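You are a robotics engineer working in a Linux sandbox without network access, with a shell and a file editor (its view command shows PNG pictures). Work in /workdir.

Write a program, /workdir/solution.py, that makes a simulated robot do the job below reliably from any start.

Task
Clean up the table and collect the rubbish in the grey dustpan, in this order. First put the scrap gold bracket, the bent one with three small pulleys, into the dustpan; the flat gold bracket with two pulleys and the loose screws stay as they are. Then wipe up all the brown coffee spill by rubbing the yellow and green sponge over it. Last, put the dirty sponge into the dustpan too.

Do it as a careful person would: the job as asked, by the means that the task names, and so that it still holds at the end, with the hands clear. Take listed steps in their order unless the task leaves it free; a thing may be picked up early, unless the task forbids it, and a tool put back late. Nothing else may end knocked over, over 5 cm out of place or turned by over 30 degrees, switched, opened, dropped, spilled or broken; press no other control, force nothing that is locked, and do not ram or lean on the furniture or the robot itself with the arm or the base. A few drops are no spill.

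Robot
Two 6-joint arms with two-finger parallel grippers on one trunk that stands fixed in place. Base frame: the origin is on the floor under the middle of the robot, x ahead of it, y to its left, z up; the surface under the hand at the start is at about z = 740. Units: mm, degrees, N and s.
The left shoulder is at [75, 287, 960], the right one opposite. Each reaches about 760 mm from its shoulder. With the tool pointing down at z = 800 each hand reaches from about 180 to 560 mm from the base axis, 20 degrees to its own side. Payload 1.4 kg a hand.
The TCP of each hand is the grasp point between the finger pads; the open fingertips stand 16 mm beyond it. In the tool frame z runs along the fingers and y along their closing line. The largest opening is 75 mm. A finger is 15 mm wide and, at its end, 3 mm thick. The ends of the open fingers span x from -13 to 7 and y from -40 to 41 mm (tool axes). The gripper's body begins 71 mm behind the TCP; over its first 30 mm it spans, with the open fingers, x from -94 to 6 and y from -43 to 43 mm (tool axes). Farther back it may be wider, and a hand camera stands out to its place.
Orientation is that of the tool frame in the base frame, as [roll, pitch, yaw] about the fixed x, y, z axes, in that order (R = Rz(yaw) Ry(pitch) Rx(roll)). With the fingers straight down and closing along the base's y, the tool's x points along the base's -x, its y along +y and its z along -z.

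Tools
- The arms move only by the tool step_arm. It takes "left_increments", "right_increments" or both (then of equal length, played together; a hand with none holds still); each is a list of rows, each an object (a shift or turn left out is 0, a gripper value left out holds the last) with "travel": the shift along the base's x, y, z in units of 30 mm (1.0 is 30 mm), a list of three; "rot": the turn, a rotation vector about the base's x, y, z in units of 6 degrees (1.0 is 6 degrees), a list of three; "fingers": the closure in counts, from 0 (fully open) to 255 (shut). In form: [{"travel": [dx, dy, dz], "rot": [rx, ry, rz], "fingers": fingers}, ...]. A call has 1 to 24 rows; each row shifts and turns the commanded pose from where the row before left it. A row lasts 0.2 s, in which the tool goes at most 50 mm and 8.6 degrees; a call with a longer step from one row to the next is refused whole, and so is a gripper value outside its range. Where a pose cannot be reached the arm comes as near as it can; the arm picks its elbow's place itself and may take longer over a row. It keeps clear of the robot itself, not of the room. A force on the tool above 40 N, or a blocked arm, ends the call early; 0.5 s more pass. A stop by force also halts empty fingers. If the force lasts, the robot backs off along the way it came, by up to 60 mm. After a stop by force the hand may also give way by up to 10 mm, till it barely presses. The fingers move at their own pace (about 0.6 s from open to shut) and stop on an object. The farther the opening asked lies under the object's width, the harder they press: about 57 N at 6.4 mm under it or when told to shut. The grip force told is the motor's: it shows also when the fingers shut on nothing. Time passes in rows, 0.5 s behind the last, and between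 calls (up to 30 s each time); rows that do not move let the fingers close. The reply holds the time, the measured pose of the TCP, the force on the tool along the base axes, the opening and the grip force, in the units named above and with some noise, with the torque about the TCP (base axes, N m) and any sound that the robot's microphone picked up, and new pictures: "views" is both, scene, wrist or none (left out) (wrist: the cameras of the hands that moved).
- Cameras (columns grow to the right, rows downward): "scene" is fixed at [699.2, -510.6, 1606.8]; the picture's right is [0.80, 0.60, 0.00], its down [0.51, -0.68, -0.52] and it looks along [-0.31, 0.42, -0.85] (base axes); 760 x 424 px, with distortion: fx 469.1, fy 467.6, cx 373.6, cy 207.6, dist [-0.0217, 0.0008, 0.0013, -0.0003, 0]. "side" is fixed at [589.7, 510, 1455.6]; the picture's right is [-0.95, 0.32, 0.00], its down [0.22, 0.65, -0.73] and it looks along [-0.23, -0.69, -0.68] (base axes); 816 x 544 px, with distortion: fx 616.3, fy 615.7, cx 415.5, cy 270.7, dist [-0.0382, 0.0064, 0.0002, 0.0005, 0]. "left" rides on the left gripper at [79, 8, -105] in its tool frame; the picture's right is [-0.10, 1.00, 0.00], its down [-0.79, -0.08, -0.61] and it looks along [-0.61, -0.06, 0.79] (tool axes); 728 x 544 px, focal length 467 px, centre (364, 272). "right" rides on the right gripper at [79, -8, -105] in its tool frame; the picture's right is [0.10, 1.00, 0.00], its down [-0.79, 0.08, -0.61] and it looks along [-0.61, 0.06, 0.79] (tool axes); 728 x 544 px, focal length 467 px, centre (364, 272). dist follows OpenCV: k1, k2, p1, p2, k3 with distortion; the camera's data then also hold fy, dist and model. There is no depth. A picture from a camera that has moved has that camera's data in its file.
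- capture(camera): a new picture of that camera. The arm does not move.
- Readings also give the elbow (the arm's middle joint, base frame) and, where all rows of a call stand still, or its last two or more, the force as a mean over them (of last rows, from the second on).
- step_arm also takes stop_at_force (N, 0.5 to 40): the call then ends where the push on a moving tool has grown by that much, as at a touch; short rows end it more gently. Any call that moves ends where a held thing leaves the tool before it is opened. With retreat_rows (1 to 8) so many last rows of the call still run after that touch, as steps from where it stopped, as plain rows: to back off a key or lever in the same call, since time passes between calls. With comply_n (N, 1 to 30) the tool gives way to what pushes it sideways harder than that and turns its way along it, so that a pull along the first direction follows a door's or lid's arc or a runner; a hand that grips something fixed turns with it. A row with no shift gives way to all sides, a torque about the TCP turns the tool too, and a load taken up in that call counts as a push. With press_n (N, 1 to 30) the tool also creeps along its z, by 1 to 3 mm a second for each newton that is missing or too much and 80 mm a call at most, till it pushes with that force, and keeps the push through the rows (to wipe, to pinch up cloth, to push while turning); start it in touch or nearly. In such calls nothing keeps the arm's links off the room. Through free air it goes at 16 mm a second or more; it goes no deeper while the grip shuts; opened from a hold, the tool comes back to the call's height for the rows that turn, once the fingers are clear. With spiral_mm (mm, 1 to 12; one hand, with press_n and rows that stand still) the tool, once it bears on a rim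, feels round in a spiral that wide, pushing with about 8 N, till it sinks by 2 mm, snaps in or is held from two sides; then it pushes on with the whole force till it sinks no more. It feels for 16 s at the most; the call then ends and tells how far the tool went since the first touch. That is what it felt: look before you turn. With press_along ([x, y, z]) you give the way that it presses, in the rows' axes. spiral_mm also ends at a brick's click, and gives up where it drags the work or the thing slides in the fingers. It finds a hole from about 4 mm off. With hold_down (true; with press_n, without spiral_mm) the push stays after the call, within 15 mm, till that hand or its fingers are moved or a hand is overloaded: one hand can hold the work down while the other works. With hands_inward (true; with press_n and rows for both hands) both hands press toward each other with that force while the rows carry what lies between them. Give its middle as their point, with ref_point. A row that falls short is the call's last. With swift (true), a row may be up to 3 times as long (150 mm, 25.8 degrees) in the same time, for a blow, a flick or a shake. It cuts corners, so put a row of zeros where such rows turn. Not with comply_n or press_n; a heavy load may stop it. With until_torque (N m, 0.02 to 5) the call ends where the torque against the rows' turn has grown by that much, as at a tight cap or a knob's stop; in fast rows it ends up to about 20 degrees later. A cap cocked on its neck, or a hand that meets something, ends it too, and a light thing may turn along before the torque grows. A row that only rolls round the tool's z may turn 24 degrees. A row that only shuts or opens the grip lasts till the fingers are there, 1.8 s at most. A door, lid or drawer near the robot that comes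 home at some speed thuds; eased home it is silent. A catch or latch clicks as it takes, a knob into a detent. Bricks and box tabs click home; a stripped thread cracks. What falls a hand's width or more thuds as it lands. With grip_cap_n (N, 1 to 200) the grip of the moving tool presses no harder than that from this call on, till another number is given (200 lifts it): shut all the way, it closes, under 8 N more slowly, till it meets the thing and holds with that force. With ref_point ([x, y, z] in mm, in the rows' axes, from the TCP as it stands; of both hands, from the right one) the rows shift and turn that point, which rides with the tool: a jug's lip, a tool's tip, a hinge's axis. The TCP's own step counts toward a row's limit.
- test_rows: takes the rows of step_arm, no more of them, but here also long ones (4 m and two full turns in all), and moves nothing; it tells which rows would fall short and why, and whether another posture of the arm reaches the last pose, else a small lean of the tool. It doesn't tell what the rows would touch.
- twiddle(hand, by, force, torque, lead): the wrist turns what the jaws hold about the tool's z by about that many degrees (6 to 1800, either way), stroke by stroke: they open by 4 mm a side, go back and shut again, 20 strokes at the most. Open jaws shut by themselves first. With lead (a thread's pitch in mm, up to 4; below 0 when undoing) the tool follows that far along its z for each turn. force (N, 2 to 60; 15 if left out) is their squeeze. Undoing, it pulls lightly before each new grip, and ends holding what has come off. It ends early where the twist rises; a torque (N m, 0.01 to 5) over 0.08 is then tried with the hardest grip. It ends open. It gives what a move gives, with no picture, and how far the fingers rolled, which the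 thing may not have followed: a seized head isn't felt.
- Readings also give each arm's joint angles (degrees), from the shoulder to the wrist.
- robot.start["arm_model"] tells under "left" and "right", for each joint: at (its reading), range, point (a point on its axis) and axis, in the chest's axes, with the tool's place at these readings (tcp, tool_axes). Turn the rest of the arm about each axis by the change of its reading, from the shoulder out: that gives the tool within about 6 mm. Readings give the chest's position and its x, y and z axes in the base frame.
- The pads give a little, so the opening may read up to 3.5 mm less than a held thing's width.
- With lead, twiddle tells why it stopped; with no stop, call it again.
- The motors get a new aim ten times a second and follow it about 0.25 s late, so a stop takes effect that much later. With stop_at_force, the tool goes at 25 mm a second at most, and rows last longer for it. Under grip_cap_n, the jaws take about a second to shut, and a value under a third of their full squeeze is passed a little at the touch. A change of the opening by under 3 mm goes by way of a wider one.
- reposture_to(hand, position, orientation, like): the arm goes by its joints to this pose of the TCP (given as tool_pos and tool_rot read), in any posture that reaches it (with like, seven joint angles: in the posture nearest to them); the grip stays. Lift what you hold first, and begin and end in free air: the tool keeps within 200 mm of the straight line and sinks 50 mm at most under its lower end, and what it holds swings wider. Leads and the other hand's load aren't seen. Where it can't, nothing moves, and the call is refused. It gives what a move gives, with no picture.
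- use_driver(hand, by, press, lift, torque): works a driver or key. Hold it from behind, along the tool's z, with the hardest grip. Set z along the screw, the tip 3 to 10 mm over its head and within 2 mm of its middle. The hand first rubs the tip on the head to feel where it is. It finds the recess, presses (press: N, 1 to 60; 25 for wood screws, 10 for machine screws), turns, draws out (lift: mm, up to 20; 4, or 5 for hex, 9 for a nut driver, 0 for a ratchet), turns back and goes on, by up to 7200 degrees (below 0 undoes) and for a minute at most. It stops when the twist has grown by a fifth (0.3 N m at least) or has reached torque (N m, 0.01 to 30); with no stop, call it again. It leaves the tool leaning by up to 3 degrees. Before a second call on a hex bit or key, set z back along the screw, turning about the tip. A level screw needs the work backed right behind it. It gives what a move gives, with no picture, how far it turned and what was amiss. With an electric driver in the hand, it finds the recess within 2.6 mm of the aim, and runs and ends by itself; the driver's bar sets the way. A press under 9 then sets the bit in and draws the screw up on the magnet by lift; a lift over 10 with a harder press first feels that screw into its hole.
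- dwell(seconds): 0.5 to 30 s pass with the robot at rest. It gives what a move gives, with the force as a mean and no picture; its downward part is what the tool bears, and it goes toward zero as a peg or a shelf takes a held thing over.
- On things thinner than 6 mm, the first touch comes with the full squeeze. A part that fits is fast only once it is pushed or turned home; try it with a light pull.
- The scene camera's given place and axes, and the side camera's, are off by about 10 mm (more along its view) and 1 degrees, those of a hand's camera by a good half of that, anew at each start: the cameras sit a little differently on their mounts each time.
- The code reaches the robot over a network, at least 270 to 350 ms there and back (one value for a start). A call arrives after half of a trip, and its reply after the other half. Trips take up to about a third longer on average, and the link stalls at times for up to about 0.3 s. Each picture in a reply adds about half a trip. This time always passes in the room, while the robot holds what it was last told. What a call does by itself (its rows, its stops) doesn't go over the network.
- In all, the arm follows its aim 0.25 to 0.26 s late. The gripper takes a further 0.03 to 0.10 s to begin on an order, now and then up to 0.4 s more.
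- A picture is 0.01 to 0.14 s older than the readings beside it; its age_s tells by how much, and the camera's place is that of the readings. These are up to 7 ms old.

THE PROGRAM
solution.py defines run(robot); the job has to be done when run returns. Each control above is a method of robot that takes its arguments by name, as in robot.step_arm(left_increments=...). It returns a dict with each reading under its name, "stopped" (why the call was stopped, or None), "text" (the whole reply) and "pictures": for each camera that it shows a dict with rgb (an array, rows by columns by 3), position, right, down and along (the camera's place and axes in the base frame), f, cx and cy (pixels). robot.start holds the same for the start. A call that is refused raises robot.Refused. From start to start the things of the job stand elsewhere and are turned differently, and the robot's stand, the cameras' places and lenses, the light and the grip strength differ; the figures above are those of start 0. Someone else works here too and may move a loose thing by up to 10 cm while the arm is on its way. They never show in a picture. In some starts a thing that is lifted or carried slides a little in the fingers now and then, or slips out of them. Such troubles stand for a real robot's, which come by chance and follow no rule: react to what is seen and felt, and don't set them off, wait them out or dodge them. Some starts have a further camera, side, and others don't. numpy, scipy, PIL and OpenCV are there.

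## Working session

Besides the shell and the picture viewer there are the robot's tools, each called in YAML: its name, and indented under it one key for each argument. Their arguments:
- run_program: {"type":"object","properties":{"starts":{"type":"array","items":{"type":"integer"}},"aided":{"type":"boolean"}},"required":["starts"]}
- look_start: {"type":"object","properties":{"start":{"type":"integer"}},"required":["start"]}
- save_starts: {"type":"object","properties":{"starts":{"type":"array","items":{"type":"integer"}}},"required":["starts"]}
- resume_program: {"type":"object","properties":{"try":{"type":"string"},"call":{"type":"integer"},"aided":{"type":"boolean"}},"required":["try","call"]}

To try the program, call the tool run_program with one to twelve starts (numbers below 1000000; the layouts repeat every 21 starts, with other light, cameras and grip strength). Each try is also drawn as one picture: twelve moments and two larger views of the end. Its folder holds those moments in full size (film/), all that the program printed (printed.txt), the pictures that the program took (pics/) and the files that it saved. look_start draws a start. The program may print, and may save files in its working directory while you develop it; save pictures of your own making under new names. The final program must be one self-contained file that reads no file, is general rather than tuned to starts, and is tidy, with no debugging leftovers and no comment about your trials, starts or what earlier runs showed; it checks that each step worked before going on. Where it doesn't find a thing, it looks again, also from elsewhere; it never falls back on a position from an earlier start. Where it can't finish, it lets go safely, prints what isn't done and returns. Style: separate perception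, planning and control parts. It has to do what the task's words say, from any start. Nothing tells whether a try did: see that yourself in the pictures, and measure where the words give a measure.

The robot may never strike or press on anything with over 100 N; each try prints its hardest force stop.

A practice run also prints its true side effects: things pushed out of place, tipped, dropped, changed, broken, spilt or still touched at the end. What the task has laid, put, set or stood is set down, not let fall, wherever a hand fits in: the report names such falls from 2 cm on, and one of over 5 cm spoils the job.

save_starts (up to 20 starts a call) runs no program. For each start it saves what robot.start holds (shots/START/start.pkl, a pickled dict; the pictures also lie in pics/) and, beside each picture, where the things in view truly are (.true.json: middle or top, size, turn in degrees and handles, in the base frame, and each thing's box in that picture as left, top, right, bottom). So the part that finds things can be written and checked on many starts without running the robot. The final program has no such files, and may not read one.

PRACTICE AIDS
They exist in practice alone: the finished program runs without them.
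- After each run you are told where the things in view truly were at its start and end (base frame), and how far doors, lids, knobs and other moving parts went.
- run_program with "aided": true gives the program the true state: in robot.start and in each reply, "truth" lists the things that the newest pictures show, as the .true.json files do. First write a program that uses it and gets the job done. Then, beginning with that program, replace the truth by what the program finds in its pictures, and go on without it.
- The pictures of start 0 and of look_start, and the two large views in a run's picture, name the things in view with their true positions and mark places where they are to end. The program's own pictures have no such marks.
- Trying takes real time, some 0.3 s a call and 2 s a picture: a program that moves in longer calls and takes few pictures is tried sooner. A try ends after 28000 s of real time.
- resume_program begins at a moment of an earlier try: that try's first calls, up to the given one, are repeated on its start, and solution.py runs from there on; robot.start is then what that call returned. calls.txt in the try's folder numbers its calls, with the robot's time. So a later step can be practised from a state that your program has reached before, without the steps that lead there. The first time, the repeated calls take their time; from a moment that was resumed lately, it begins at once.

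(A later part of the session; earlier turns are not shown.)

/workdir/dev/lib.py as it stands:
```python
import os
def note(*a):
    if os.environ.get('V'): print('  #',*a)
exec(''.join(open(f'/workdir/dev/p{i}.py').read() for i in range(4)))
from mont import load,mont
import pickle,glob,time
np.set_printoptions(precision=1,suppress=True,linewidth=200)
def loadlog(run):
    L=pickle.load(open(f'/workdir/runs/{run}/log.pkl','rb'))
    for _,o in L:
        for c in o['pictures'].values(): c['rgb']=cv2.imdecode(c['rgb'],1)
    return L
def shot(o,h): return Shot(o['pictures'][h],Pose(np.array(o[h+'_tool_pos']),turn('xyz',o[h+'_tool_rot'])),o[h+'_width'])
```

```bash
cd /workdir/dev; sed -n 301,610p p3.py; cat dbg.py build.sh nt.sh tr.sh bs.sh mk.sh
```

```text
        spill = next(self.search(find_spills), None)
        if self.pan is None or spill is None:
            raise Trouble(f"the {'dustpan' if spill else 'spill'} was not found")
        for arm in self.arms:
            looks = ((370, 0.3), (370, -0.3), (290, 0.0), (220, 0.0))
            shots = [self.shoot_spill(arm, spill, *look) for look in looks]
            arm.eye.seat_camera(shots)
            spill = self.spills[arm] = arm.eye.level(shots)
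            note("spill", arm.side, spill and spill.centre)  #D
            if spill is None:
                raise Trouble(f"the {arm.side} hand's camera did not see all of the spill")
        self.dirt = spill.outline - spill.centre
        views = self.clear_views()
        for view, shift in zip(views, self.camera_shifts.values()):
            for seen in find_spills(view):
                if seen.whole and apart(seen.centre, spill.centre) < 90:
                    shift += spill.centre - seen.centre
                    view.origin += spill.centre - seen.centre
        self.note_pan(views)

    # ---- Picking up and setting down

    def best_grasp(self, arm, kind, thing, plan_uses):
        grasps = plan_grasps(arm.reach, kind, thing, self.terrain(without=kind), self.failed_grasps)
        return choose_grasp(grasps, lambda grasp: plan_uses(arm, grasp))

    def examine(self, arm, kind, place, lenience=0.0):
        """Looks closely at a thing and at what lies round it."""
        for _ in range(3):
            view = self.look_at(arm, place)
            thing = nearest(self.recognise(kind, view, lenience), place)
            if thing is None:
                return None
            if thing.whole and apart(thing.centre, place) < 45:
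                break
            place = thing.centre
        self.map_clutter(view, thing)
        self.things[kind] = thing
        check(kind.name, thing, "examine", view)  #D
        return thing

    def locate(self, kind, arm=None):
        """Finds a thing and measures it with the given hand's camera, or with the nearer hand's."""
        for rough in self.search(lambda view: self.recognise(kind, view, lenience=3.0)):
            check(kind.name, rough, "rough")  #D
            looker = arm or self.arm_near(rough.centre)
            thing = self.examine(looker, kind, rough.centre)
            if thing:
                return looker, thing
        raise Trouble(f"the {kind.name} was not found")

    def resight(self, arm, grasp, doubt):
        """Moves a grasp to where its thing now appears; the hand's height is in doubt by that much."""
        view, last = arm.look(), grasp.thing
        seen = nearest(grasp.kind.find(view, last), last.centre)
        check(grasp.kind.name, seen, "servo", view)  #D
        offset = seen.centre - last.centre if seen else np.full(3, np.inf)
        if np.linalg.norm(offset) > 30 or abs(offset[2]) > 6 * doubt or abs(skew(seen.yaw, last.yaw)) > 15:
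            raise Trouble(f"the {grasp.kind.name} is no longer where it was seen")
        # Its apparent size tells its distance, which is weighed against the hand's height.
        ray = (seen.centre - view.origin) / np.linalg.norm(seen.centre - view.origin)
        offset -= ray * offset[2] * ray[2] / (ray[2] ** 2 + (doubt / RANGE_DOUBT) ** 2)
        arm.eye.sag += offset[2]
        note("offset", offset, skew(seen.yaw, last.yaw))  #D
        return grasp.moved(last.centre + offset, last.yaw + skew(seen.yaw, last.yaw))

    def straddle(self, arm, grasp):
        """Sets the open fingertips on the bench on both sides of a thing; gives the thing."""
        kind, hover = grasp.kind, grasp.thing.size[2] + HOVER_CLEARANCE
        self.send(arm, grasp.pose.drawn_back(hover + 22), grasp.grip.opening)
        lead = -kind.tip_height * UP if kind.tip_height else -SKID * grasp.pose.rotation[:, 2] * LEVEL
        for attempt in range(4):
            arm.follow([grasp.pose.drawn_back(hover)], stride=12.0)
            grasp = self.resight(arm, grasp, doubt=7.0)
            height = arm.lower(grasp.pose.shifted(lead), grasp.pose.rotation[:, 2])
            note("touch", height, arm.eye.sag)  #D
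            if height + arm.eye.sag > 17:
                raise Trouble(f"the fingers met something on their way down to the {kind.name}")
            arm.eye.sag += height
            grasp = self.resight(arm, grasp, doubt=1.2)
            miss = (grasp.pose.position - arm.pose.position) * LEVEL
            note("miss", miss @ turn("Z", grasp.thing.yaw))  #D
            along = miss - arm.pose.centring_shift(arm.pose.position + miss)
            if np.linalg.norm(along) < grasp.grip.tolerance + attempt / 2:
                return grasp.thing
            lead = lead + miss / 2
            arm.withdraw()
        raise Trouble(f"the fingers could not be set beside the {kind.name}")

    def pick_up(self, arm, grasp):
        show_grasp(self, arm, grasp)  #D
        kind, thing = grasp.kind, self.straddle(arm, grasp)
        if kind.tip_height:
            arm.rise(kind.tip_height)
        else:
            arm.pinch(grasp.grip.opening)
        arm.set_fingers(grasp.squeezed)
        centre = thing.centre - arm.pose.centring_shift(thing.centre)
        arm.grasp = replace(grasp, pose=arm.pose, thing=replace(thing, centre=centre))
        if not arm.feels_load():
            arm.let_go()
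            raise Trouble(f"the fingers missed the {kind.name}")
        self.things.pop(kind, None)
        arm.withdraw()
        self.check_load(arm)

    def check_load(self, arm):
        if not arm.sees_load():
            name = arm.grasp.kind.name
            if arm.feels_load():
                self.put_back(arm)
            else:
                arm.let_go()
            raise Trouble(f"the {name} is not in the hand")

    def carry(self, arm, plan_uses):
        """Brings the held thing over the best place for it."""
        spots = plan_uses(arm, arm.grasp)
        if not spots:
            self.put_back(arm)
            raise Trouble("no free place is within reach")
        show_grasp(self, arm, spots[0])  #D
        self.send(arm, spots[0].pose)
        self.check_load(arm)
        return spots[0]

    def set_down(self, arm, spot):
        height = arm.lower(spot.pose, -UP)
        note("set down", height)  #D
        if height > 25:
            raise Trouble(f"the {spot.kind.name} met something on its way down")
        self.things[spot.kind] = spot.thing
        arm.rise(3.0)
        arm.let_go()

    def put_back(self, arm):
        self.send(arm, arm.grasp.pose)
        self.set_down(arm, arm.grasp)

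    # ---- What can be done with a grasp

    def spots_in_pan(self, arm, grasp):
        places = pan_places(self.pan, grasp.kind)
        return plan_set_downs(arm.reach, grasp, places, self.terrain(without=grasp.kind))

    def spots_to_pass_on(self, arm, grasp):
        """Free places between the arms, where the other hand can take the thing."""
        terrain = self.terrain(without=grasp.kind)
        offsets = combinations([0, -30], [0, -25, 25], [0]) if self.wiped else \
            combinations([-50, 0, 50], [-150, -110, 110, 150], [0])
        spots = plan_set_downs(arm.reach, grasp, self.spills[arm].centre + offsets, terrain)
        spots = [replace(spot, cost=spot.cost + taking.cost) for spot in spots
                 for taking in plan_grasps(self.other(arm).reach, spot.kind, spot.thing, terrain)[:1]]
        return sorted(spots, key=lambda spot: spot.cost)

    def wipes(self, arm, grasp):
        dirt = self.spills[arm].centre + self.dirt
        return plan_wipes(arm.reach, grasp, dirt, self.terrain(without=SPONGE),
                          self.terrain(without=SPONGE, with_handle=False))

    def take(self, kind, plan_uses):
        """Gets a thing into a hand that can make the given use of it, by way of the bench if need be."""
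        holder = next((arm for arm in self.arms if arm.grasp), None)
        for _ in range(3):
            if holder and plan_uses(holder, holder.grasp):
                return holder
            if holder:
                self.set_down(holder, self.carry(holder, self.spots_to_pass_on))
            looker, thing = self.locate(kind, holder and self.other(holder))
            self.pan_is_in_place()
            for uses in (plan_uses, self.spots_to_pass_on):
                options = [(arm, self.best_grasp(arm, kind, thing, uses)) for arm in self.arms]
                options = [(arm, grasp) for arm, grasp in options if grasp]
                if options:
                    break
            else:
                raise Trouble(f"the {kind.name} is out of reach")
            holder, grasp = min(options, key=lambda pair: pair[1].cost)
            if holder is not looker:
                thing = self.examine(holder, kind, thing.centre) or thing
                grasp = self.best_grasp(holder, kind, thing, uses) or grasp
            try:
                self.pick_up(holder, grasp)
            except Trouble:
                self.failed_grasps.append(grasp)
                raise
        raise Trouble(f"no way was found to hold the {kind.name}")

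    # ---- The steps of the job

    def lies_in_pan(self, kind):
        self.pan_is_in_place()
        place = self.things[kind].centre
        thing = self.examine(self.arm_near(place), kind, place, lenience=5.0)
        return thing is not None and self.pan.holds(thing.centre)

    def put_in_pan(self, kind):
        arm = self.take(kind, self.spots_in_pan)
        spot = self.carry(arm, self.spots_in_pan)
        if not self.pan_is_in_place():
            spot = self.carry(arm, self.spots_in_pan)
        self.set_down(arm, spot)
        if not self.lies_in_pan(kind):
            raise Trouble(f"the {kind.name} is not seen in the dustpan")

    def rub(self, arm, ends, rounds=3):
        """Rubs from stroke end to stroke end, aiming beyond each by what the hand fell short of it."""
        self.send(arm, ends[0])
        self.check_load(arm)
        height = arm.lower(ends[0], -UP)
        note("rub touch", height)  #D
        if abs(height) > 14:
            self.put_back(arm)
            raise Trouble("the sponge has shifted in the fingers")
        leads = np.tile((height - WIPE_DEPTH) * UP, (len(ends.position), 1))
        for stroke in range(1, rounds * len(leads) + 1):
            index = stroke % len(leads)
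            arm.follow([ends[index].shifted(leads[index])], stride=20.0)
            leads[index] += 0.9 * (ends[index].position - arm.pose.position) * LEVEL
            leads[index, :2] = leads[index, :2].clip(-28, 28)
            note("stroke", index, arm.pose.position - ends[index].position)  #D
        arm.withdraw()

    def stains(self, arm):
        """What a hand's camera still finds of the spill, counted from the spill's middle."""
        spill = self.spills[arm]
        for aside in (0.0, 0.35, -0.35):
            view = arm.eye.view(self.shoot(arm, spill.centre, 260, aside))
            view.hide(self.pan.parts() + self.other(arm).parts(), 8)
            stains, in_sight = find_stains(view, spill)
            show_stains(view, spill, stains, in_sight)  #D
            if len(stains) >= 4:
                return stains - spill.centre
            if in_sight > 0.97:
                break
        return np.empty((0, 3))

    def wipe(self):
        arm = self.take(SPONGE, self.wipes)
        wipe = self.wipes(arm, arm.grasp)[0]
        note("wipe", wipe.cost, wipe.stroke_ends.position, arm.reach.posture(wipe.stroke_ends[0]))  #D
        self.rub(arm, wipe.stroke_ends)
        self.wiped = True
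        spill = self.spills[arm]
        aside = spill.centre + [0, np.copysign(150, arm.reach.base[1]), 0]
        terrain = self.terrain()
        self.carry(arm, lambda arm, grasp: plan_set_downs(arm.reach, grasp, aside[None], terrain))
        stains = self.stains(self.other(arm))
        if len(stains):
            self.dirt = flat_hull(stains)
            raise Trouble("some coffee is left on the table")

    def recover(self):
        """Frees the hands after trouble; what is still held stays held."""
        for arm in self.arms:
            if arm.grasp and not arm.feels_load():
                lifted = arm.pose.position[2] > arm.grasp.pose.position[2] + 15
                if not (lifted and arm.sees_load()):
                    arm.let_go()
            arm.withdraw()
            if not arm.grasp:
                arm.eye.sag = 0.0

    def persist(self, step):
        """Tries a step until it works; gives the last trouble if it never does."""
        trouble = None
        for _ in range(ATTEMPTS):
            try:
                if trouble:
                    self.recover()
                step()
                return None
            except Trouble as new_trouble:
                trouble = new_trouble
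                print("TROUBLE", trouble); note("TROUBLE", trouble)  #D
        return trouble

    def clear_hands(self):
        for arm in self.arms:
            if arm.grasp:
                self.put_back(arm)
            self.rest(arm)

    def run(self):
        steps = [("survey the bench", self.survey),
                 ("put the bent bracket into the dustpan", lambda: self.put_in_pan(BRACKET)),
                 ("wipe up the coffee", self.wipe),
                 ("put the sponge into the dustpan", lambda: self.put_in_pan(SPONGE))]
        for index, (_, step) in enumerate(steps):
            trouble = self.persist(step)
            if trouble:
                print(f"Not done: {'; '.join(name for name, _ in steps[index:])} ({trouble}).")
                break
        else:
            print("Done: the bracket and the sponge lie in the dustpan and the coffee is wiped up.")
        final_look(self)  #D
        trouble = self.persist(self.clear_hands)
        if trouble:
            print(f"Not done: clear the hands ({trouble}).")


def run(robot):
    Cleanup(robot).run()


import os, pickle, time, traceback
np.set_printoptions(precision=1, suppress=True, linewidth=250)
_TR = open('trace.txt', 'w'); _TRUTH = {}; _N = [0, 0]; _LOG = []
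_NAMES = {'bracket': 'three pulley bracket', 'sponge': 'sponge', 'pan': 'dustpan'}
def note(*a):
    print('#', *[round(float(x), 2) if isinstance(x, (float, np.floating)) else x for x in a], file=_TR, flush=True)
def trace(arm, rows, options):
    r = arm.reply; s, w = arm.command.way_to(arm.reading)
    extra = [l for l in r['text'].split('\n') if not l.startswith(('t:', 'left_', 'right_', 'chest', 'truth')) and 'allow a turn' not in l]
    print(_N[1], arm.side[0], 't', r['t'], 'n', len(rows), 'p', arm.reading.position, 'e', s, w, 'f', arm.read('ft_force'), 'w', arm.opening, arm.read('grip_force'), 'sl %.0f' % arm.reach.slack(arm.command), r['stopped'] or '', ' | '.join(extra)[:300], file=_TR, flush=True)
def _save(tag, im):
    _N[0] += 1; cv2.imwrite('d%03d_%s.jpg' % (_N[0], tag), np.ascontiguousarray(im[..., ::-1]))
_vi = View.__init__
def _init(self, picture, *a, **k):
    _vi(self, picture, *a, **k); self.rgb = np.asarray(picture['rgb'], np.uint8)
View.__init__ = _init
def _yaw(t):
    if 'yaw' in t: return t['yaw']
    if 'corners' not in t: return 0
    k = np.array(t['corners'], float); e = max([k[1] - k[0], k[2] - k[1]], key=lambda v: np.hypot(*v[:2])); return np.degrees(np.arctan2(e[1], e[0]))
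def check(name, thing, tag='', view=None, arm=None):
    t = _TRUTH.get(_NAMES[name]); e = ''
    if t and thing is not None:
        c = thing.origin if name == 'pan' else thing.centre
        e = ('err', c - t['centre'], 'yaw', round(float(skew(thing.yaw, _yaw(t)))))
    if t and arm: e = ('in hand', arm.pose.to_tool(np.array(t['centre'])), 'thought', arm.grasp.pose.to_tool(arm.grasp.thing.centre))
    note('check', name, tag, thing and (getattr(thing, 'centre', getattr(thing, 'origin', 0)), round(float(thing.yaw)), np.array(getattr(thing, 'size', 0)), bool(getattr(thing, 'whole', 1))), *e)
    if view is not None:
        im = view.rgb.copy(); im[cv2.morphologyEx(view.visible, cv2.MORPH_GRADIENT, disc(1)) > 0] = (0, 90, 255)
        if thing is not None and thing.shape:
            for q in thing.parts(): cv2.polylines(im, [cv2.convexHull(np.int32(view.project(q)))], True, (255, 0, 0))
        elif thing is not None:
            for k in (0, 1): cv2.polylines(im, [np.int32(view.project(thing.points()[np.array([0, 2, 6, 4]) + k]))], True, (255, 0, 0))
        _save(name + '_' + tag.split()[0], im)
def show_grasp(job, arm, g):
    note('plan', arm.side, g.kind.name, 'open', g.grip.opening, 'cost', g.cost, 'at', g.pose.position, 'posture', arm.reach.posture(g.pose), 'zxy', Rotation.from_matrix(g.pose.rotation @ FINGERS_DOWN).as_euler('ZXY', degrees=True), 'thing yaw', g.thing.yaw, 'slack', arm.reach.slack(g.pose))
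    H = job.terrain(without=g.kind).heights; im = cv2.resize(np.dstack([np.uint8(255 - H * 3.5)] * 3), None, fx=2, fy=2)
    for P, col in ((g.pose.to_base(hand_points(g.grip.opening)), None), (g.thing.points(5), (0, 160, 0))):
        for p in P[np.argsort(-P[:, 2])]:
            u = (p[:2] - BENCH.low) / BENCH.cell * 2; h = int(np.clip((p[2] - TABLE_Z) * 4, 0, 255))
            cv2.circle(im, (int(u[1]), int(u[0])), 1, col or (255 - h, 0, h), -1)
    _save('plan', im[::-1, ::-1])
def show_stains(view, spill, stains, share):
    note('stains', len(stains), share); im = view.rgb.copy()
    cv2.polylines(im, [np.int32(view.project(spill.centre + (spill.outline - spill.centre) * 1.3))], True, (0, 0, 255))
    for u in np.int32(view.project(stains[::7])): cv2.circle(im, tuple(map(int, u)), 0, (255, 0, 0))
    _save('stains', im)
def _safe(f):
    def g(*a, **k):
        try: f(*a, **k)
        except Exception as e: print('hook', f.__name__, repr(e))
    return g
trace, check, show_grasp, show_stains = map(_safe, (trace, check, show_grasp, show_stains))
class _Robot:
    def __init__(s, r): s.r = r; s.start = r.start; s.Refused = r.Refused; s._t(r.start)
    def _t(s, o):
        for t in o.get('truth') or []: _TRUTH[t['name']] = t
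        if o.get('pictures'): _LOG.append((_N[1], {k: v for k, v in o.items() if k != 'text'}))
        _N[1] += 1
        return o
    def step_arm(s, **k): return s._t(s.r.step_arm(**k))
    def reposture_to(s, **k): note('resync'); return s._t(s.r.reposture_to(**k))
    def capture(s, **k): return s._t(s.r.capture(**k))
ATTEMPTS = 6
def final_look(job):
    try:
        arm = job.arms[1]; view = arm.eye.view(job.shoot(arm, job.spills[arm].centre, 260)); view.hide(job.pan.parts(), 8)
        st, share = find_stains(view, job.spills[arm]); note('final stains', len(st), share); _save('final', view.rgb)
        if len(st): print('FINAL STAINS', len(st))
    except Exception as e: print('final look', repr(e))
_run = run
def run(robot):
    try: _run(_Robot(robot))
    except Exception: traceback.print_exc(file=_TR); raise
    finally:
        _TR.flush()
        for _, o in _LOG: o['pictures'] = {n: dict(c, rgb=cv2.imencode('.png', np.asarray(c['rgb']))[1]) for n, c in o['pictures'].items()}
        pickle.dump(_LOG, open('log.pkl', 'wb'))
#!/bin/bash
cd /workdir/dev
if [ "$1" = final ]; then cat p0.py p1.py p2.py p3.py | grep -v '#D$' > ../solution.py
else cat p0.py p1.py p2.py p3.py dbg.py > ../solution.py; fi
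if [ "$1" = bracket ]; then cat >> ../solution.py <<'P'
def _only(self):
    print(self.persist(self.survey), self.persist(lambda: self.put_in_pan(BRACKET)))
Cleanup.run = _only
P
fi
python -m py_compile ../solution.py && wc -l ../solution.py
#!/bin/bash
# nt.sh RUN [pattern] : notes with call numbers
sed 's/array(//g; s/)//g; s/  */ /g; s/\[ /[/g; s/ \]/]/g; s/\.\([], ]\)/\1/g; s/,//g' /workdir/runs/$1/trace.txt | awk '$1!="#"{n=$1} $1=="#"{$1=n; print}' | grep -v ' pan \[\| resync\| tips\| mount\| stroke ' | grep -E "${2:-.}" | sed 's/check //; s/\[94 64 32\] //' | cut -c1-${3:-150}
#!/bin/bash
# tr.sh RUN from to : call lines
sed 's/ hand out of reach, approached as far as the arm can/ OOR/; s/array(//g; s/  */ /g; s/\[ /[/g; s/ \]/]/g' /workdir/runs/$1/trace.txt | awk -v a=$2 -v b=$3 '$1!="#"{n=$1} n>=a && n<=b' | grep -v '^# pan\|^# resync' | cut -c1-${4:-170}
#!/bin/bash
for r in $(cd /workdir/runs; ls -d $1); do echo == $r; /workdir/dev/nt.sh $r "${2:-plan|touch|held|TROUBLE|set down|miss|offset}" 230 | sed 's/ at \[[^]]*\]//; s/(\[.*True//; s/(\[.*False//; s/the right arm was stopped: stopped in//; s/; the commanded.*//; s/ thing yaw [-0-9.]*//; s/ None//; s/bracket //' | tr '\n' '|'; echo; done
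#!/bin/bash
cd /workdir/dev; printf '%s\n' "$@" | OMP_NUM_THREADS=1 xargs -P2 -I{} sh -c 'python mock.py {} 2>&1 | uniq | cut -c1-150 | sed "s/Done: the bracket.*/DONE/" | tr "\n" "|" > /tmp/mk_{}.txt; echo >> /tmp/mk_{}.txt'; for a in "$@"; do cat /tmp/mk_$a.txt; done
rm -rf /tmp/mock*
```

```bash
cd /workdir/dev; ./nt.sh 023_start59 . 200; ls ../runs/023_start59; cat ../runs/023_start59/printed.txt
```

```text
[485.4 tilt [1.5 -1.3 -1] [-1.4 -2.8 0 2.4 2.4 0 -0.8 -0.8 0 -0.2 1.2 0 0.5 -0.4 -0.3]
[485.4 spill left [460.8 14.4 740]
[504.5 tilt [3 9.9 3.3] [2.7 -2.4 0 -6.2 7.8 0 10.4 -6.3 0 -6.9 0.9 0 1 3.3 1.1]
[504.5 spill right [428.5 60.6 740]
22 pan ([407.9 -101.9 740] 270 0 True
22 bracket rough ([587.7 -140.7 753.5] -3 [39.7 26.5 27] True
27 bracket examine ([609.7 -163.6 753.5] -6 [61.1 29.3 27] True
27 plan right bracket open 56.0 cost 17.26 at [604.3 -164.2 757.4] posture [14.7 29.7 -4.1 -7.2] zxy [6.4 0 -30] thing yaw -5.58 slack 49.29
31 bracket servo ([799.8 -163.9 652.4] 39 [61.1 29.3 27] True
31 TROUBLE the bracket is no longer where it was seen
31 bracket rough ([593.5 -140.9 753.5] 13 [54.5 33 27] True
35 bracket examine ([610.6 -163.9 753.5] -6 [58.7 29.7 27] True
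35 PAN DOUBT
38 pan ([428.5 -95.7 740] 270 0 True
38 plan right bracket open 56.0 cost 18.29 at [605.2 -163.3 757.4] posture [15.8 28.2 -10.8 -19.3] zxy [-6.2 0 -30] thing yaw -6.21 slack 43.82
43 bracket servo None
43 TROUBLE the bracket is no longer where it was seen
43 bracket rough ([595 -140.7 753.5] 14 [55.5 32.8 27] True
47 bracket examine ([618 -174.8 753.5] 0 [44.9 31 27] True
47 plan right bracket open 40.0 cost 35.15 at [636 -162.4 762.1] posture [19 31.9 -22.4 -8.4] zxy [-0.5 -14 -36] thing yaw -0.48 slack 24.77
52 bracket servo None
52 TROUBLE the bracket is no longer where it was seen
52 bracket rough ([597.4 -140.4 753.5] 14 [54.8 33 27] False
56 bracket examine ([615.4 -163.4 753.5] -3 [62.8 29.6 27] True
56 plan right bracket open 56.0 cost 34.21 at [610.4 -165.4 761.6] posture [15.1 26.2 0.6 19.6] zxy [33.1 -8 -25] thing yaw -2.94 slack 30.87
60 bracket servo ([642.8 -162.6 740.7] -3 [62.8 29.6 27] True
60 TROUBLE the bracket is no longer where it was seen
60 bracket rough ([597.7 -140.3 753.5] 17 [54.5 32.5 27] True
64 bracket examine ([614 -164 753.5] -3 [62.2 29.3 27] True
64 plan right bracket open 56.0 cost 35.53 at [608.7 -164.8 761.6] posture [16 25.7 -5.2 7.7] zxy [20.7 -8 -25] thing yaw -3.31 slack 28.09
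68 bracket servo ([694.3 -152.4 703.1] -7 [62.2 29.3 27] True
68 TROUBLE the bracket is no longer where it was seen
68 bracket rough ([598 -140.1 753.5] 17 [53.9 32.2 27] True
72 bracket examine ([619.6 -175.2 753.5] -1 [60.6 31.8 27] True
72 plan right bracket open 56.0 cost 41.28 at [614.4 -173 760.9] posture [18.6 32.9 -25.4 -21.2] zxy [-13.1 -8 -40] thing yaw -1.09 slack 54.67
77 bracket servo None
77 TROUBLE the bracket is no longer where it was seen
79 final stains 1752 0.74
calls.txt
d001_bracket_examine.jpg
d002_plan.jpg
d003_bracket_servo.jpg
d004_bracket_examine.jpg
d005_plan.jpg
d006_bracket_servo.jpg
d007_bracket_examine.jpg
d008_plan.jpg
d009_bracket_servo.jpg
d010_bracket_examine.jpg
d011_plan.jpg
d012_bracket_servo.jpg
d013_bracket_examine.jpg
d014_plan.jpg
d015_bracket_servo.jpg
d016_bracket_examine.jpg
d017_plan.jpg
d018_bracket_servo.jpg
d019_final.jpg
film
film.png
log.pkl
pics
printed.txt
solution.py
trace.txt
TROUBLE the bracket is no longer where it was seen
PAN DOUBT
TROUBLE the bracket is no longer where it was seen
TROUBLE the bracket is no longer where it was seen
TROUBLE the bracket is no longer where it was seen
TROUBLE the bracket is no longer where it was seen
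TROUBLE the bracket is no longer where it was seen
Not done: put the bent bracket into the dustpan; wipe up the coffee; put the sponge into the dustpan (the bracket is no longer where it was seen).
FINAL STAINS 1752
```

```bash
cd /workdir/dev; ./nt.sh 023_start61 . 200; ls ../runs/023_start61
```

```text
[485.6 tilt [-2.1 0.8 3.9] [0.8 0.9 0 -0.6 -0.4 0 -1.2 -0.9 0 1 0.4 0 -0.7 0.3 1.3]
[485.6 spill left [411.2 16.5 740]
[481.6 tilt [-1 3.4 -1.7] [7 -5.1 0 -5.2 8 0 0.2 -1.1 0 -2 -1.9 0 -0.3 1.1 -0.6]
[481.6 spill right [409.9 38.8 740]
22 pan ([396.3 -228.2 740] 270 0 True
22 bracket rough ([608 -164.4 753.5] 74 [55.8 29.7 27] True
28 bracket examine ([608.9 -169.3 753.5] 60 [63.3 30.8 27] True
28 plan right bracket open 56.0 cost 17.16 at [605.3 -173.3 761.6] posture [12.4 22.8 13.1 46.7] zxy [60.1 -8 -25] thing yaw 60.07 slack 35.09
32 bracket servo ([607.9 -174.9 762.2] 59 [63.3 30.8 27] True
32 offset [-0.6 -5 8.2] -0.67
40 touch -0.01 8.21
41 bracket servo ([608.1 -169 752.3] 59 [63.3 30.8 27] True
41 offset [-0.9 4.1 -0.6] -0.68
41 miss [7.6 1.4 0]
44 bracket servo ([609 -174.1 754] 60 [63.3 30.8 27] True
44 offset [1.6 -3.9 0.4] 0.96
52 touch 0.64 8.06
53 bracket servo ([607.2 -170.3 752.5] 60 [63.3 30.8 27] True
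53 offset [-2.3 2.8 -0.5] 0.15
53 miss [2.5 2.2 0]
57 bracket held 0.28 w 27.3 None
57 plan right bracket open 56.0 cost 3.09 at [450.7 -277.7 763.2] posture [-1.5 8.6 25.8 90] zxy [88.5 -8.6 -25.8] thing yaw 89.83 slack 77.98
59 bracket held 0.31 w 27.3 None
69 set down -2.0
76 bracket examine ([450.3 -278 753.5] 73 [55.7 28.9 27] True
76 sponge rough ([342.2 163.1 756] 68 True
81 sponge examine ([340.2 135 756] 69 True
85 sponge examine ([339.6 162.2 756] 68 True
85 plan right sponge open 75.0 cost 3.25 at [337.6 157.3 764.5] posture [58.3 23.7 3.8 8.6] zxy [67.7 0 -24] thing yaw 67.7 slack 32.21
88 sponge servo ([338 166.3 756] 67 True
88 offset [-1.7 4.1 0] -0.38
97 touch 2.79 8.25
98 sponge servo ([334 161.2 756] 68 True
98 offset [-4 -5.2 0] 0.33
98 miss [-6.2 1.5 0]
104 sponge held 1.00 w 36.6 None
104 wipe 0.63 [[429 9.2 766.2]
106 sponge held 1.00 w 36.6 None
117 rub touch -5.5
136 plan right sponge open 75.0 cost 134.25 at [414.2 -109.4 766.2] posture [28.6 23.5 -2.1 -5.4] zxy [22.8 0.2 -23.6] thing yaw 22.64 slack 121.32
138 sponge held 0.97 w 36.7 None
142 stains 0 1.0
142 plan right sponge open 75.0 cost 7.01 at [360.9 -274.8 766.2] posture [5.8 23.1 -5 -12] zxy [-7.2 0.2 -23.6] thing yaw -7.36 slack 107.69
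145 sponge held 1.00 w 36.8 None
145 PAN DOUBT
148 pan ([347.2 -374.4 740] 16 0 True
148 plan right sponge open 75.0 cost 15.22 at [402.8 -405.3 766.2] posture [-13.3 9.1 -21.8 -67.2] zxy [-82.2 0.2 -23.6] thing yaw -82.36 slack 146.27
152 sponge held 1.00 w 36.7 None
163 set down -10.6
166 PAN DOUBT
169 pan ([347.7 -373.2 740] 15 0 True
173 sponge examine ([402 -396.3 756] 106 True
175 final stains 0 1.0
calls.txt
d001_bracket_examine.jpg
d002_plan.jpg
d003_bracket_servo.jpg
d004_bracket_servo.jpg
d005_bracket_servo.jpg
d006_bracket_servo.jpg
d007_bracket_held.jpg
d008_plan.jpg
d009_bracket_held.jpg
d010_bracket_examine.jpg
d011_sponge_examine.jpg
d012_sponge_examine.jpg
d013_plan.jpg
d014_sponge_servo.jpg
d015_sponge_servo.jpg
d016_sponge_held.jpg
d017_sponge_held.jpg
d018_plan.jpg
d019_sponge_held.jpg
d020_stains.jpg
d021_plan.jpg
d022_sponge_held.jpg
d023_plan.jpg
d024_sponge_held.jpg
d025_sponge_examine.jpg
d026_final.jpg
film
film.png
log.pkl
pics
printed.txt
solution.py
trace.txt
```

View /workdir/runs/023_start59/film.png

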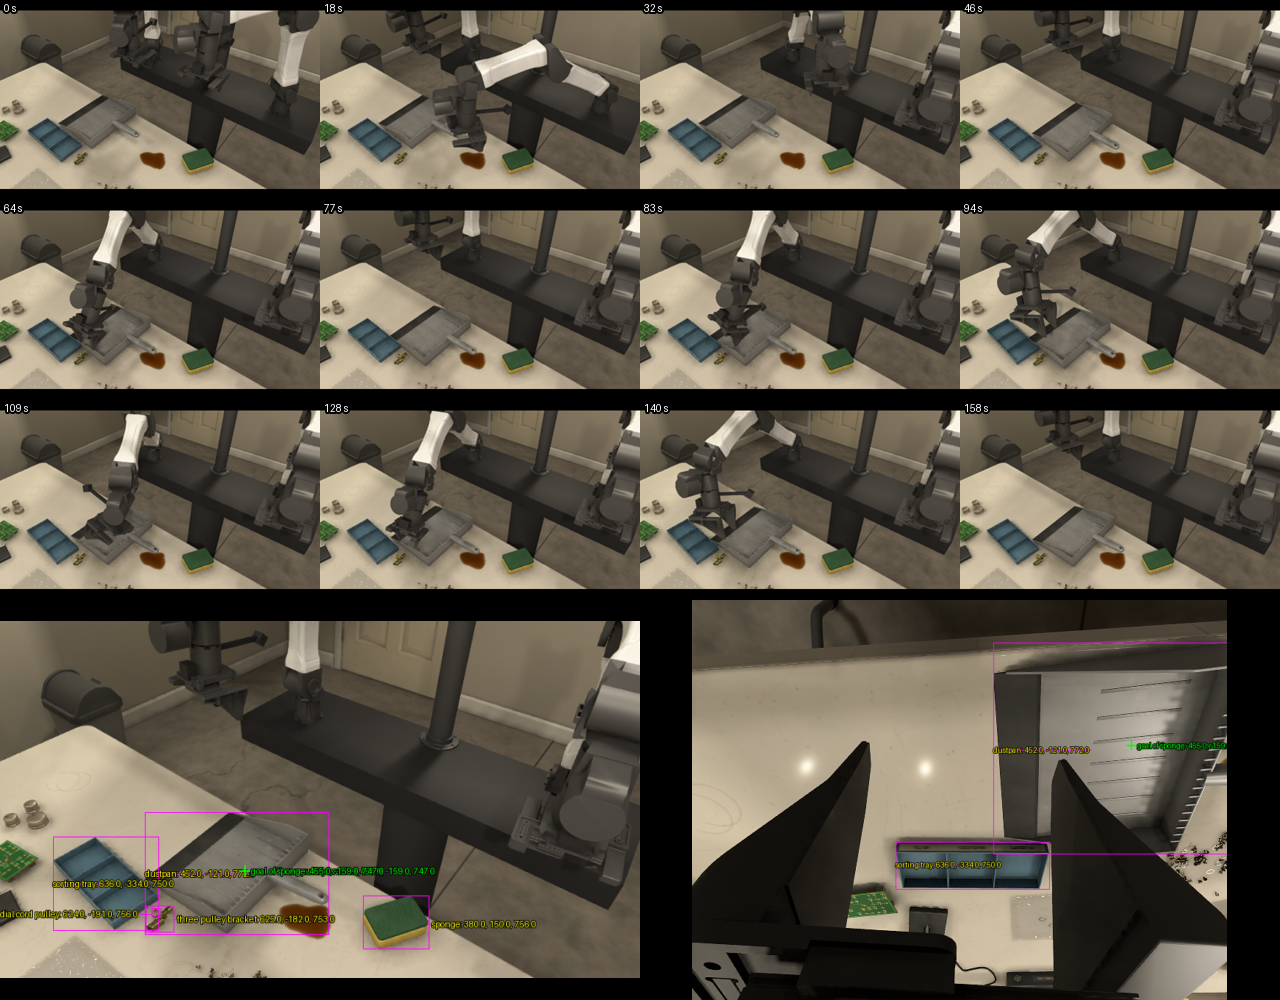

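View /workdir/runs/023_start61/film.png

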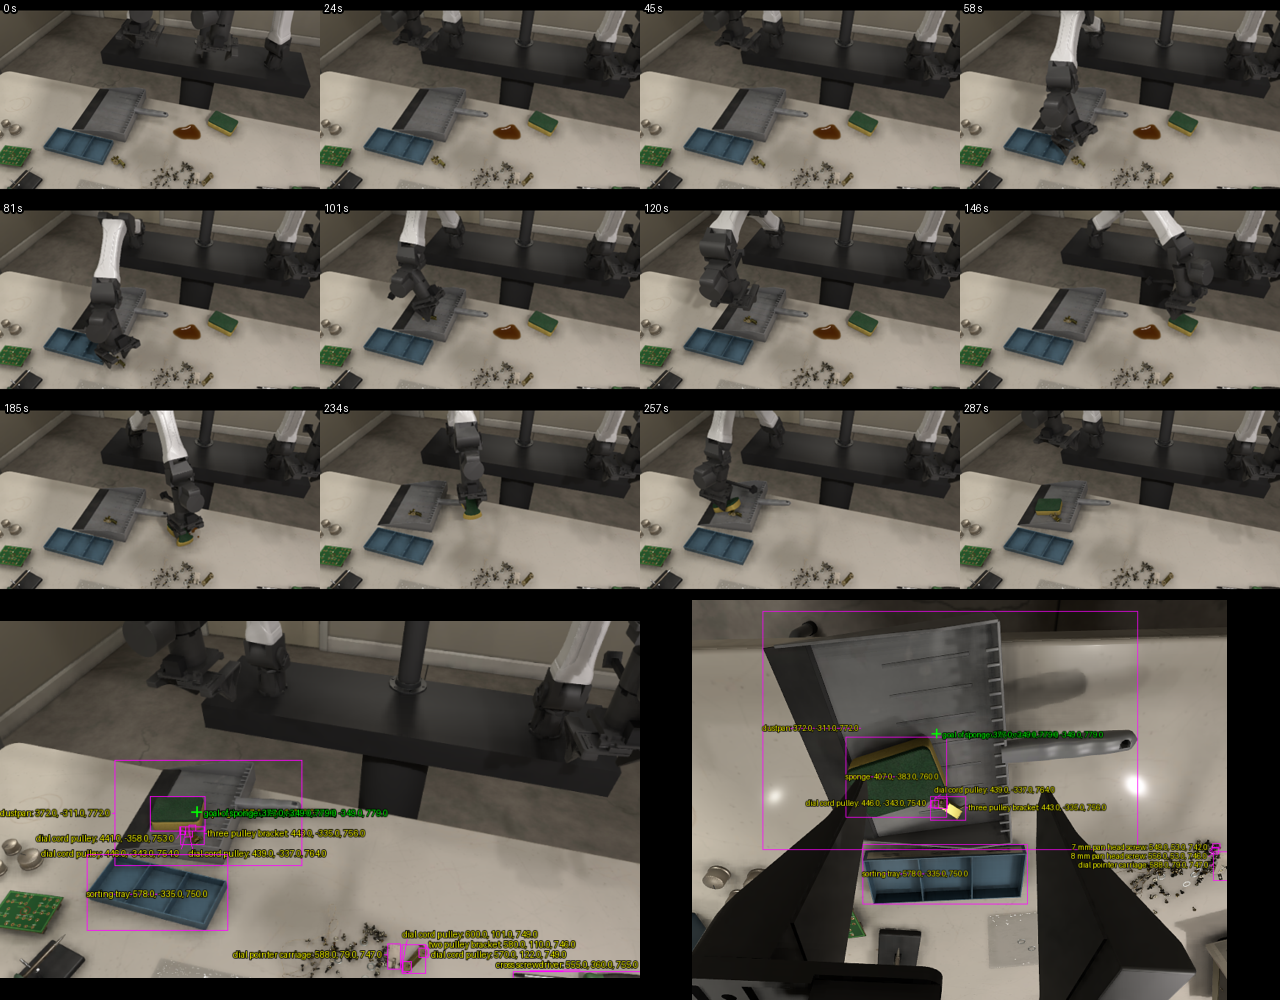

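```bash
cd /workdir/dev; ./tr.sh 023_start61 104 150 200; ls ../runs/023_start61/film
```

```text
104 r t 168.5 n 1 p [333.2 156.9 830.3] e [0.9 -0.9 -7.2] [0. 0.1 -0.1] f [3.4 5.9 -0.3] w 36.6 8.3 sl 28 
# check sponge held 1.00 w 36.6 None
# wipe 0.63 [[429. 9.2 766.2]
105 r t 171.6 n 10 p [426.9 10.2 843.4] e [-2.1 1. -7.8] [-0.4 0.8 0.5] f [7.2 6.2 -1.4] w 36.6 8.5 sl 86 
106 r t 172.5 n 1 p [426.7 9.9 842.9] e [-2.3 0.7 -8.3] [-0.5 0.8 0.5] f [4.3 3.4 -0.3] w 36.6 8.9 sl 86 
# check sponge held 1.00 w 36.6 None
107 r t 173.9 n 2 p [430.1 10.5 838.1] e [-0.6 1.9 1.9] [0.4 -0.2 0.3] f [1. 1.2 1.3] w 36.6 8.0 sl 86 
108 r t 175.1 n 2 p [430.4 9.8 825.3] e [0.5 2.1 4.1] [0.5 -0.3 0.2] f [1.8 -0.4 1.6] w 36.6 9.1 sl 86 
109 r t 176.3 n 2 p [430. 9. 810.1] e [1. 1.7 3.9] [0.4 -0.2 0.2] f [-0.5 0.1 2.] w 36.6 8.3 sl 86 
110 r t 177.5 n 2 p [428.8 8.3 799.1] e [0.5 0.9 3.9] [0.4 -0.2 0.2] f [-0.9 -0.1 2.4] w 36.6 9.2 sl 86 
111 r t 178.5 n 1 p [428.6 8.6 791.2] e [0.1 0.6 3.3] [0.4 -0.2 0.2] f [-0.7 -1.1 1.8] w 36.6 7.7 sl 86 
112 r t 179.5 n 1 p [429.6 9.6 786.3] e [0.8 1.2 4.4] [0.4 -0.2 0.2] f [-1.2 0.5 2.1] w 36.6 8.1 sl 86 
113 r t 180.5 n 1 p [429.7 9.5 780.] e [0.9 1.1 4.1] [0.4 -0.2 0.2] f [0.2 0. 2.2] w 36.6 8.3 sl 86 
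114 r t 181.5 n 1 p [430.8 10.2 776.6] e [2. 1.8 6.7] [0.5 -0.4 0.2] f [-1.2 -0.6 2.6] w 36.7 8.9 sl 86 
115 r t 182.5 n 1 p [431.5 10.7 774.] e [2.7 2.3 10.1] [0.6 -0.5 0.2] f [-1.9 -2.3 5.1] w 36.7 9.1 sl 86 
116 r t 183.5 n 1 p [431.5 11.5 771.7] e [2.7 3.1 13.8] [0.7 -0.5 0.2] f [-1.2 -1.5 8.5] w 37.0 9.2 sl 86 
117 r t 184.5 n 1 p [431.9 11.2 772.2] e [3.1 2.8 10.2] [0.7 -0.6 0.2] f [1.1 0.3 4.7] w 37.0 9.4 sl 86 
# rub touch -5.5
118 r t 186.1 n 4 p [405.1 51.6 772.6] e [13.9 -6.6 12.9] [-0.2 -2.7 -1.] f [-1. -4.5 5.4] w 36.8 9.2 sl 62 
# stroke 1 [13.9 -6.6 -4.6]
119 r t 187.7 n 4 p [435.6 30.7 771.9] e [-2.9 14.2 12.2] [2.7 -0.2 1.1] f [-7.9 -4.3 5.2] w 36.8 8.9 sl 86 
# stroke 2 [-2.9 14.2 -5.3]
120 r t 189.3 n 4 p [414.3 62.6 773.3] e [13.6 -2.9 13.6] [0.6 -2.6 -0.7] f [-2.9 -6.3 3.8] w 36.8 8.6 sl 63 
# stroke 3 [13.6 -2.9 -3.9]
121 r t 190.9 n 4 p [447.1 37. 773.3] e [-0.9 13.2 13.6] [2.5 -0.7 0.7] f [-5.2 -1.6 3.9] w 36.8 8.8 sl 86 
# stroke 4 [-0.9 13.2 -3.9]
122 r t 192.6 n 4 p [423.8 72.2 773.9] e [13.6 -0.7 14.2] [0.7 -2.8 -0.8] f [-1.5 -3.5 3.5] w 36.8 8.5 sl 64 
# stroke 5 [13.6 -0.7 -3.3]
123 r t 194.1 n 4 p [435.4 33.7 773.4] e [6.4 24.5 13.7] [4.3 -2.1 1.] f [2.5 4.9 2.6] w 36.8 9.2 sl 86 
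# stroke 0 [6.4 24.5 -3.8]
124 r t 195.7 n 4 p [401.4 65.6 773.] e [22.7 1.5 13.3] [1.2 -4.4 -1.4] f [2.8 -0.3 2.6] w 36.8 9.1 sl 57 
# stroke 1 [10.2 7.4 -4.2]
125 r t 197.5 n 5 p [442.6 18.3 772.9] e [1.4 14.6 13.2] [3. -1.4 0.6] f [-4.1 -0.7 3.2] w 36.8 8.9 sl 90 
# stroke 2 [4.1 1.8 -4.3]
126 r t 199.3 n 5 p [404.9 66.3 773.1] e [16.4 -1.9 13.4] [0.9 -3.1 -1.] f [-1.4 -4.4 4.4] w 36.8 9.0 sl 59 
# stroke 3 [4.2 0.8 -4.1]
127 r t 201.1 n 5 p [448.2 26.7 772.6] e [-0.7 14.7 12.9] [2.8 -0.9 0.8] f [-5.2 -2. 4.4] w 36.8 9.2 sl 90 
# stroke 4 [0.2 2.9 -4.6]
128 r t 202.8 n 4 p [412.7 71.8 773.2] e [14.7 -1.7 13.5] [0.9 -3.1 -0.8] f [-2.3 -5.8 3.7] w 36.8 9.1 sl 60 
# stroke 5 [2.5 -1.1 -4.]
129 r t 204.5 n 5 p [431.2 10.6 772.4] e [7.9 23.5 12.7] [4.4 -2.1 1.2] f [2.4 5.4 2.9] w 36.8 9.5 sl 91 
# stroke 0 [2.2 1.4 -4.8]
130 r t 206.3 n 5 p [386. 58.3 773.] e [16.4 0.8 13.3] [1. -3.1 -0.9] f [0. -3.8 3.6] w 36.8 9.3 sl 56 
# stroke 1 [-5.2 0.1 -4.2]
131 r t 208.1 n 5 p [437.4 17.8 771.8] e [-0.2 15.7 12.1] [3.1 -0.8 1.] f [-4.8 -1.7 4.6] w 36.8 9.0 sl 90 
# stroke 2 [-1.1 1.3 -5.4]
132 r t 209.9 n 5 p [401. 66.7 773.1] e [16.3 -0.8 13.4] [0.9 -3.1 -0.9] f [-1.8 -5.2 3.8] w 36.8 9.0 sl 58 
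# stroke 3 [0.3 1.2 -4.1]
133 r t 211.7 n 5 p [448.6 25.2 772.7] e [-0.2 15.8 13.] [2.8 -0.9 0.9] f [-5.3 -2.7 3.4] w 36.8 9.9 sl 90 
# stroke 4 [0.6 1.4 -4.5]
134 r t 213.6 n 5 p [408.7 73.5 773.7] e [12.9 -0.9 14.] [0.8 -2.6 -0.7] f [-3.5 -6.4 4.3] w 36.8 8.6 sl 59 
# stroke 5 [-1.5 0.6 -3.5]
135 r t 215.4 n 5 p [427.6 8.3 772.6] e [6.2 22.5 12.9] [4.3 -2.1 1.] f [2.9 5. 2.5] w 36.8 8.9 sl 91 
# stroke 0 [-1.4 -0.9 -4.6]
136 r t 217.2 n 5 p [410.2 -18.7 816.2] e [-2.6 2.3 -9.4] [0.3 0.8 0.2] f [6.8 4.8 -3.1] w 36.7 9.0 sl 91 
# plan right sponge open 75.0 cost 134.25 at [414.2 -109.4 766.2] posture [28.6 23.5 -2.1 -5.4] zxy [22.8 0.2 -23.6] thing yaw 22.64 slack 121.32
137 r t 219.5 n 7 p [411.6 -106.9 858.] e [-2.6 2.5 -8.2] [0.1 1.3 0.8] f [4.5 3.4 -1.4] w 36.7 8.8 sl 121 
138 r t 220.4 n 1 p [411.4 -107. 857.8] e [-2.8 2.4 -8.4] [0.1 1.3 0.7] f [3.5 3.4 -1.6] w 36.7 8.4 sl 121 
# check sponge held 0.97 w 36.7 None
139 l t 224.8 n 18 p [392.4 38.7 883.8] e [-7.5 24.6 13.9] [-0.1 -0. 3.9] f [-8.7 8.5 -1.5] w 75.0 0.0 sl 16 left OOR: row 17 (row 17: the arm would meet the other arm; short by 4.0 mm and 1.0 degrees
140 l t 226.3 n 3 p [392.4 38.6 883.9] e [-7.5 24.5 14.] [-0.1 -0. 3.9] f [-5.2 5.7 -1.1] w 75.0 0.0 sl 16 left OOR: row 2 (row 2: the arm would meet the other arm; short by 14.0 mm and 2.0 degrees)
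141 l t 227.8 n 3 p [392.5 38.6 883.9] e [-7.4 24.5 14.] [-0.1 -0. 3.9] f [-5.5 6. 0.5] w 75.0 0.1 sl 16 left OOR: row 2 (row 2: the arm would meet the other arm; short by 15.0 mm and 2.0 degrees)
142 l t 229.1 n 1 p [392.5 38.5 883.9] e [0. -0.1 0.] [0. 0. 0.] f [-4.6 5.3 0.1] w 75.0 0.0 sl 31 
# stains 0 1.0
# plan right sponge open 75.0 cost 7.01 at [360.9 -274.8 766.2] posture [5.8 23.1 -5. -12.] zxy [-7.2 0.2 -23.6] thing yaw -7.36 slack 107.69
143 l t 233.6 n 17 p [291.9 326.3 974.7] e [1.9 -3.7 -5.2] [0.3 -0.5 -0.5] f [4.9 -0.4 1.] w 75.0 0.0 sl 38 
144 r t 236.7 n 10 p [363.5 -273.7 827.2] e [2.6 1.1 3.] [0.1 -0.7 0.6] f [-2.7 -1.1 2.1] w 36.8 8.0 sl 93 
145 r t 237.7 n 1 p [363.6 -274.1 827.2] e [2.7 0.7 3.] [0.1 -0.7 0.5] f [-0.4 1.3 2.8] w 36.8 8.9 sl 93 
# check sponge held 1.00 w 36.8 None
# PAN DOUBT
148 r t 242.1 n 11 p [287.4 -331. 988.1] e [-2.6 -1. -2.8] [-0.1 0. 0.1] f [-1.7 0.7 -1.] w 36.7 8.1 sl 36 
# check pan ([347.2, -374.4, 740.]), 16, 0), True)
# plan right sponge open 75.0 cost 15.22 at [402.8 -405.3 766.2] posture [-13.3 9.1 -21.8 -67.2] zxy [-82.2 0.2 -23.6] thing yaw -82.36 slack 146.27
00_0s.png
01_24s.png
02_45s.png
03_58s.png
04_81s.png
05_101s.png
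06_120s.png
07_146s.png
08_185s.png
09_234s.png
10_257s.png
11_287s.png
```

```bash
cd /workdir/dev; cat s1.py; cat mm.py; python s1.py 023_start59 right
```

```text
from lib import *
import sys
L=loadlog(sys.argv[1]); h=sys.argv[2]
class R: start=L[0][1]
J=Cleanup(R); arm=J.arms[h=='right']
S=[shot(o,h) for k,o in L[1:] if h in o['pictures']][:4]
arm.eye.seat_camera(S); ims=[]
for s in S:
    v=arm.eye.view(s); im=s.picture['rgb'].copy(); im[cv2.morphologyEx(v.visible,cv2.MORPH_GRADIENT,disc(1))>0]=(0,90,255)
    im[cv2.morphologyEx(opened(v.coffee(),1),cv2.MORPH_GRADIENT,disc(1))>0]=(0,255,0)
    for sp in find_spills(v): print(sp.centre,sp.whole); cv2.polylines(im,[np.int32(v.project(sp.outline))],True,(255,0,0))
    ims.append(im)
cv2.imwrite('pics/a.png',cv2.resize(np.vstack([np.hstack(ims[:2]),np.hstack(ims[2:])])[...,::-1],None,fx=.8,fy=.8))
import sys,glob,cv2,os
from mont import mont
fs=[f for p in sys.argv[3:] for f in sorted(glob.glob('/workdir/runs/'+p))]
mont([cv2.resize(cv2.imread(f)[...,::-1],(728,544) if 'plan' not in f else None,fx=728/928,fy=728/928) for f in fs],int(sys.argv[1]),'/workdir/dev/pics/a.png',float(sys.argv[2]),[f.split('_start')[1][:-4] for f in fs])
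[487.   38.9 740. ] True
[486.5  53.3 740. ] True
[479.8  44.7 740. ] True
[448.3  53.5 740. ] True
```

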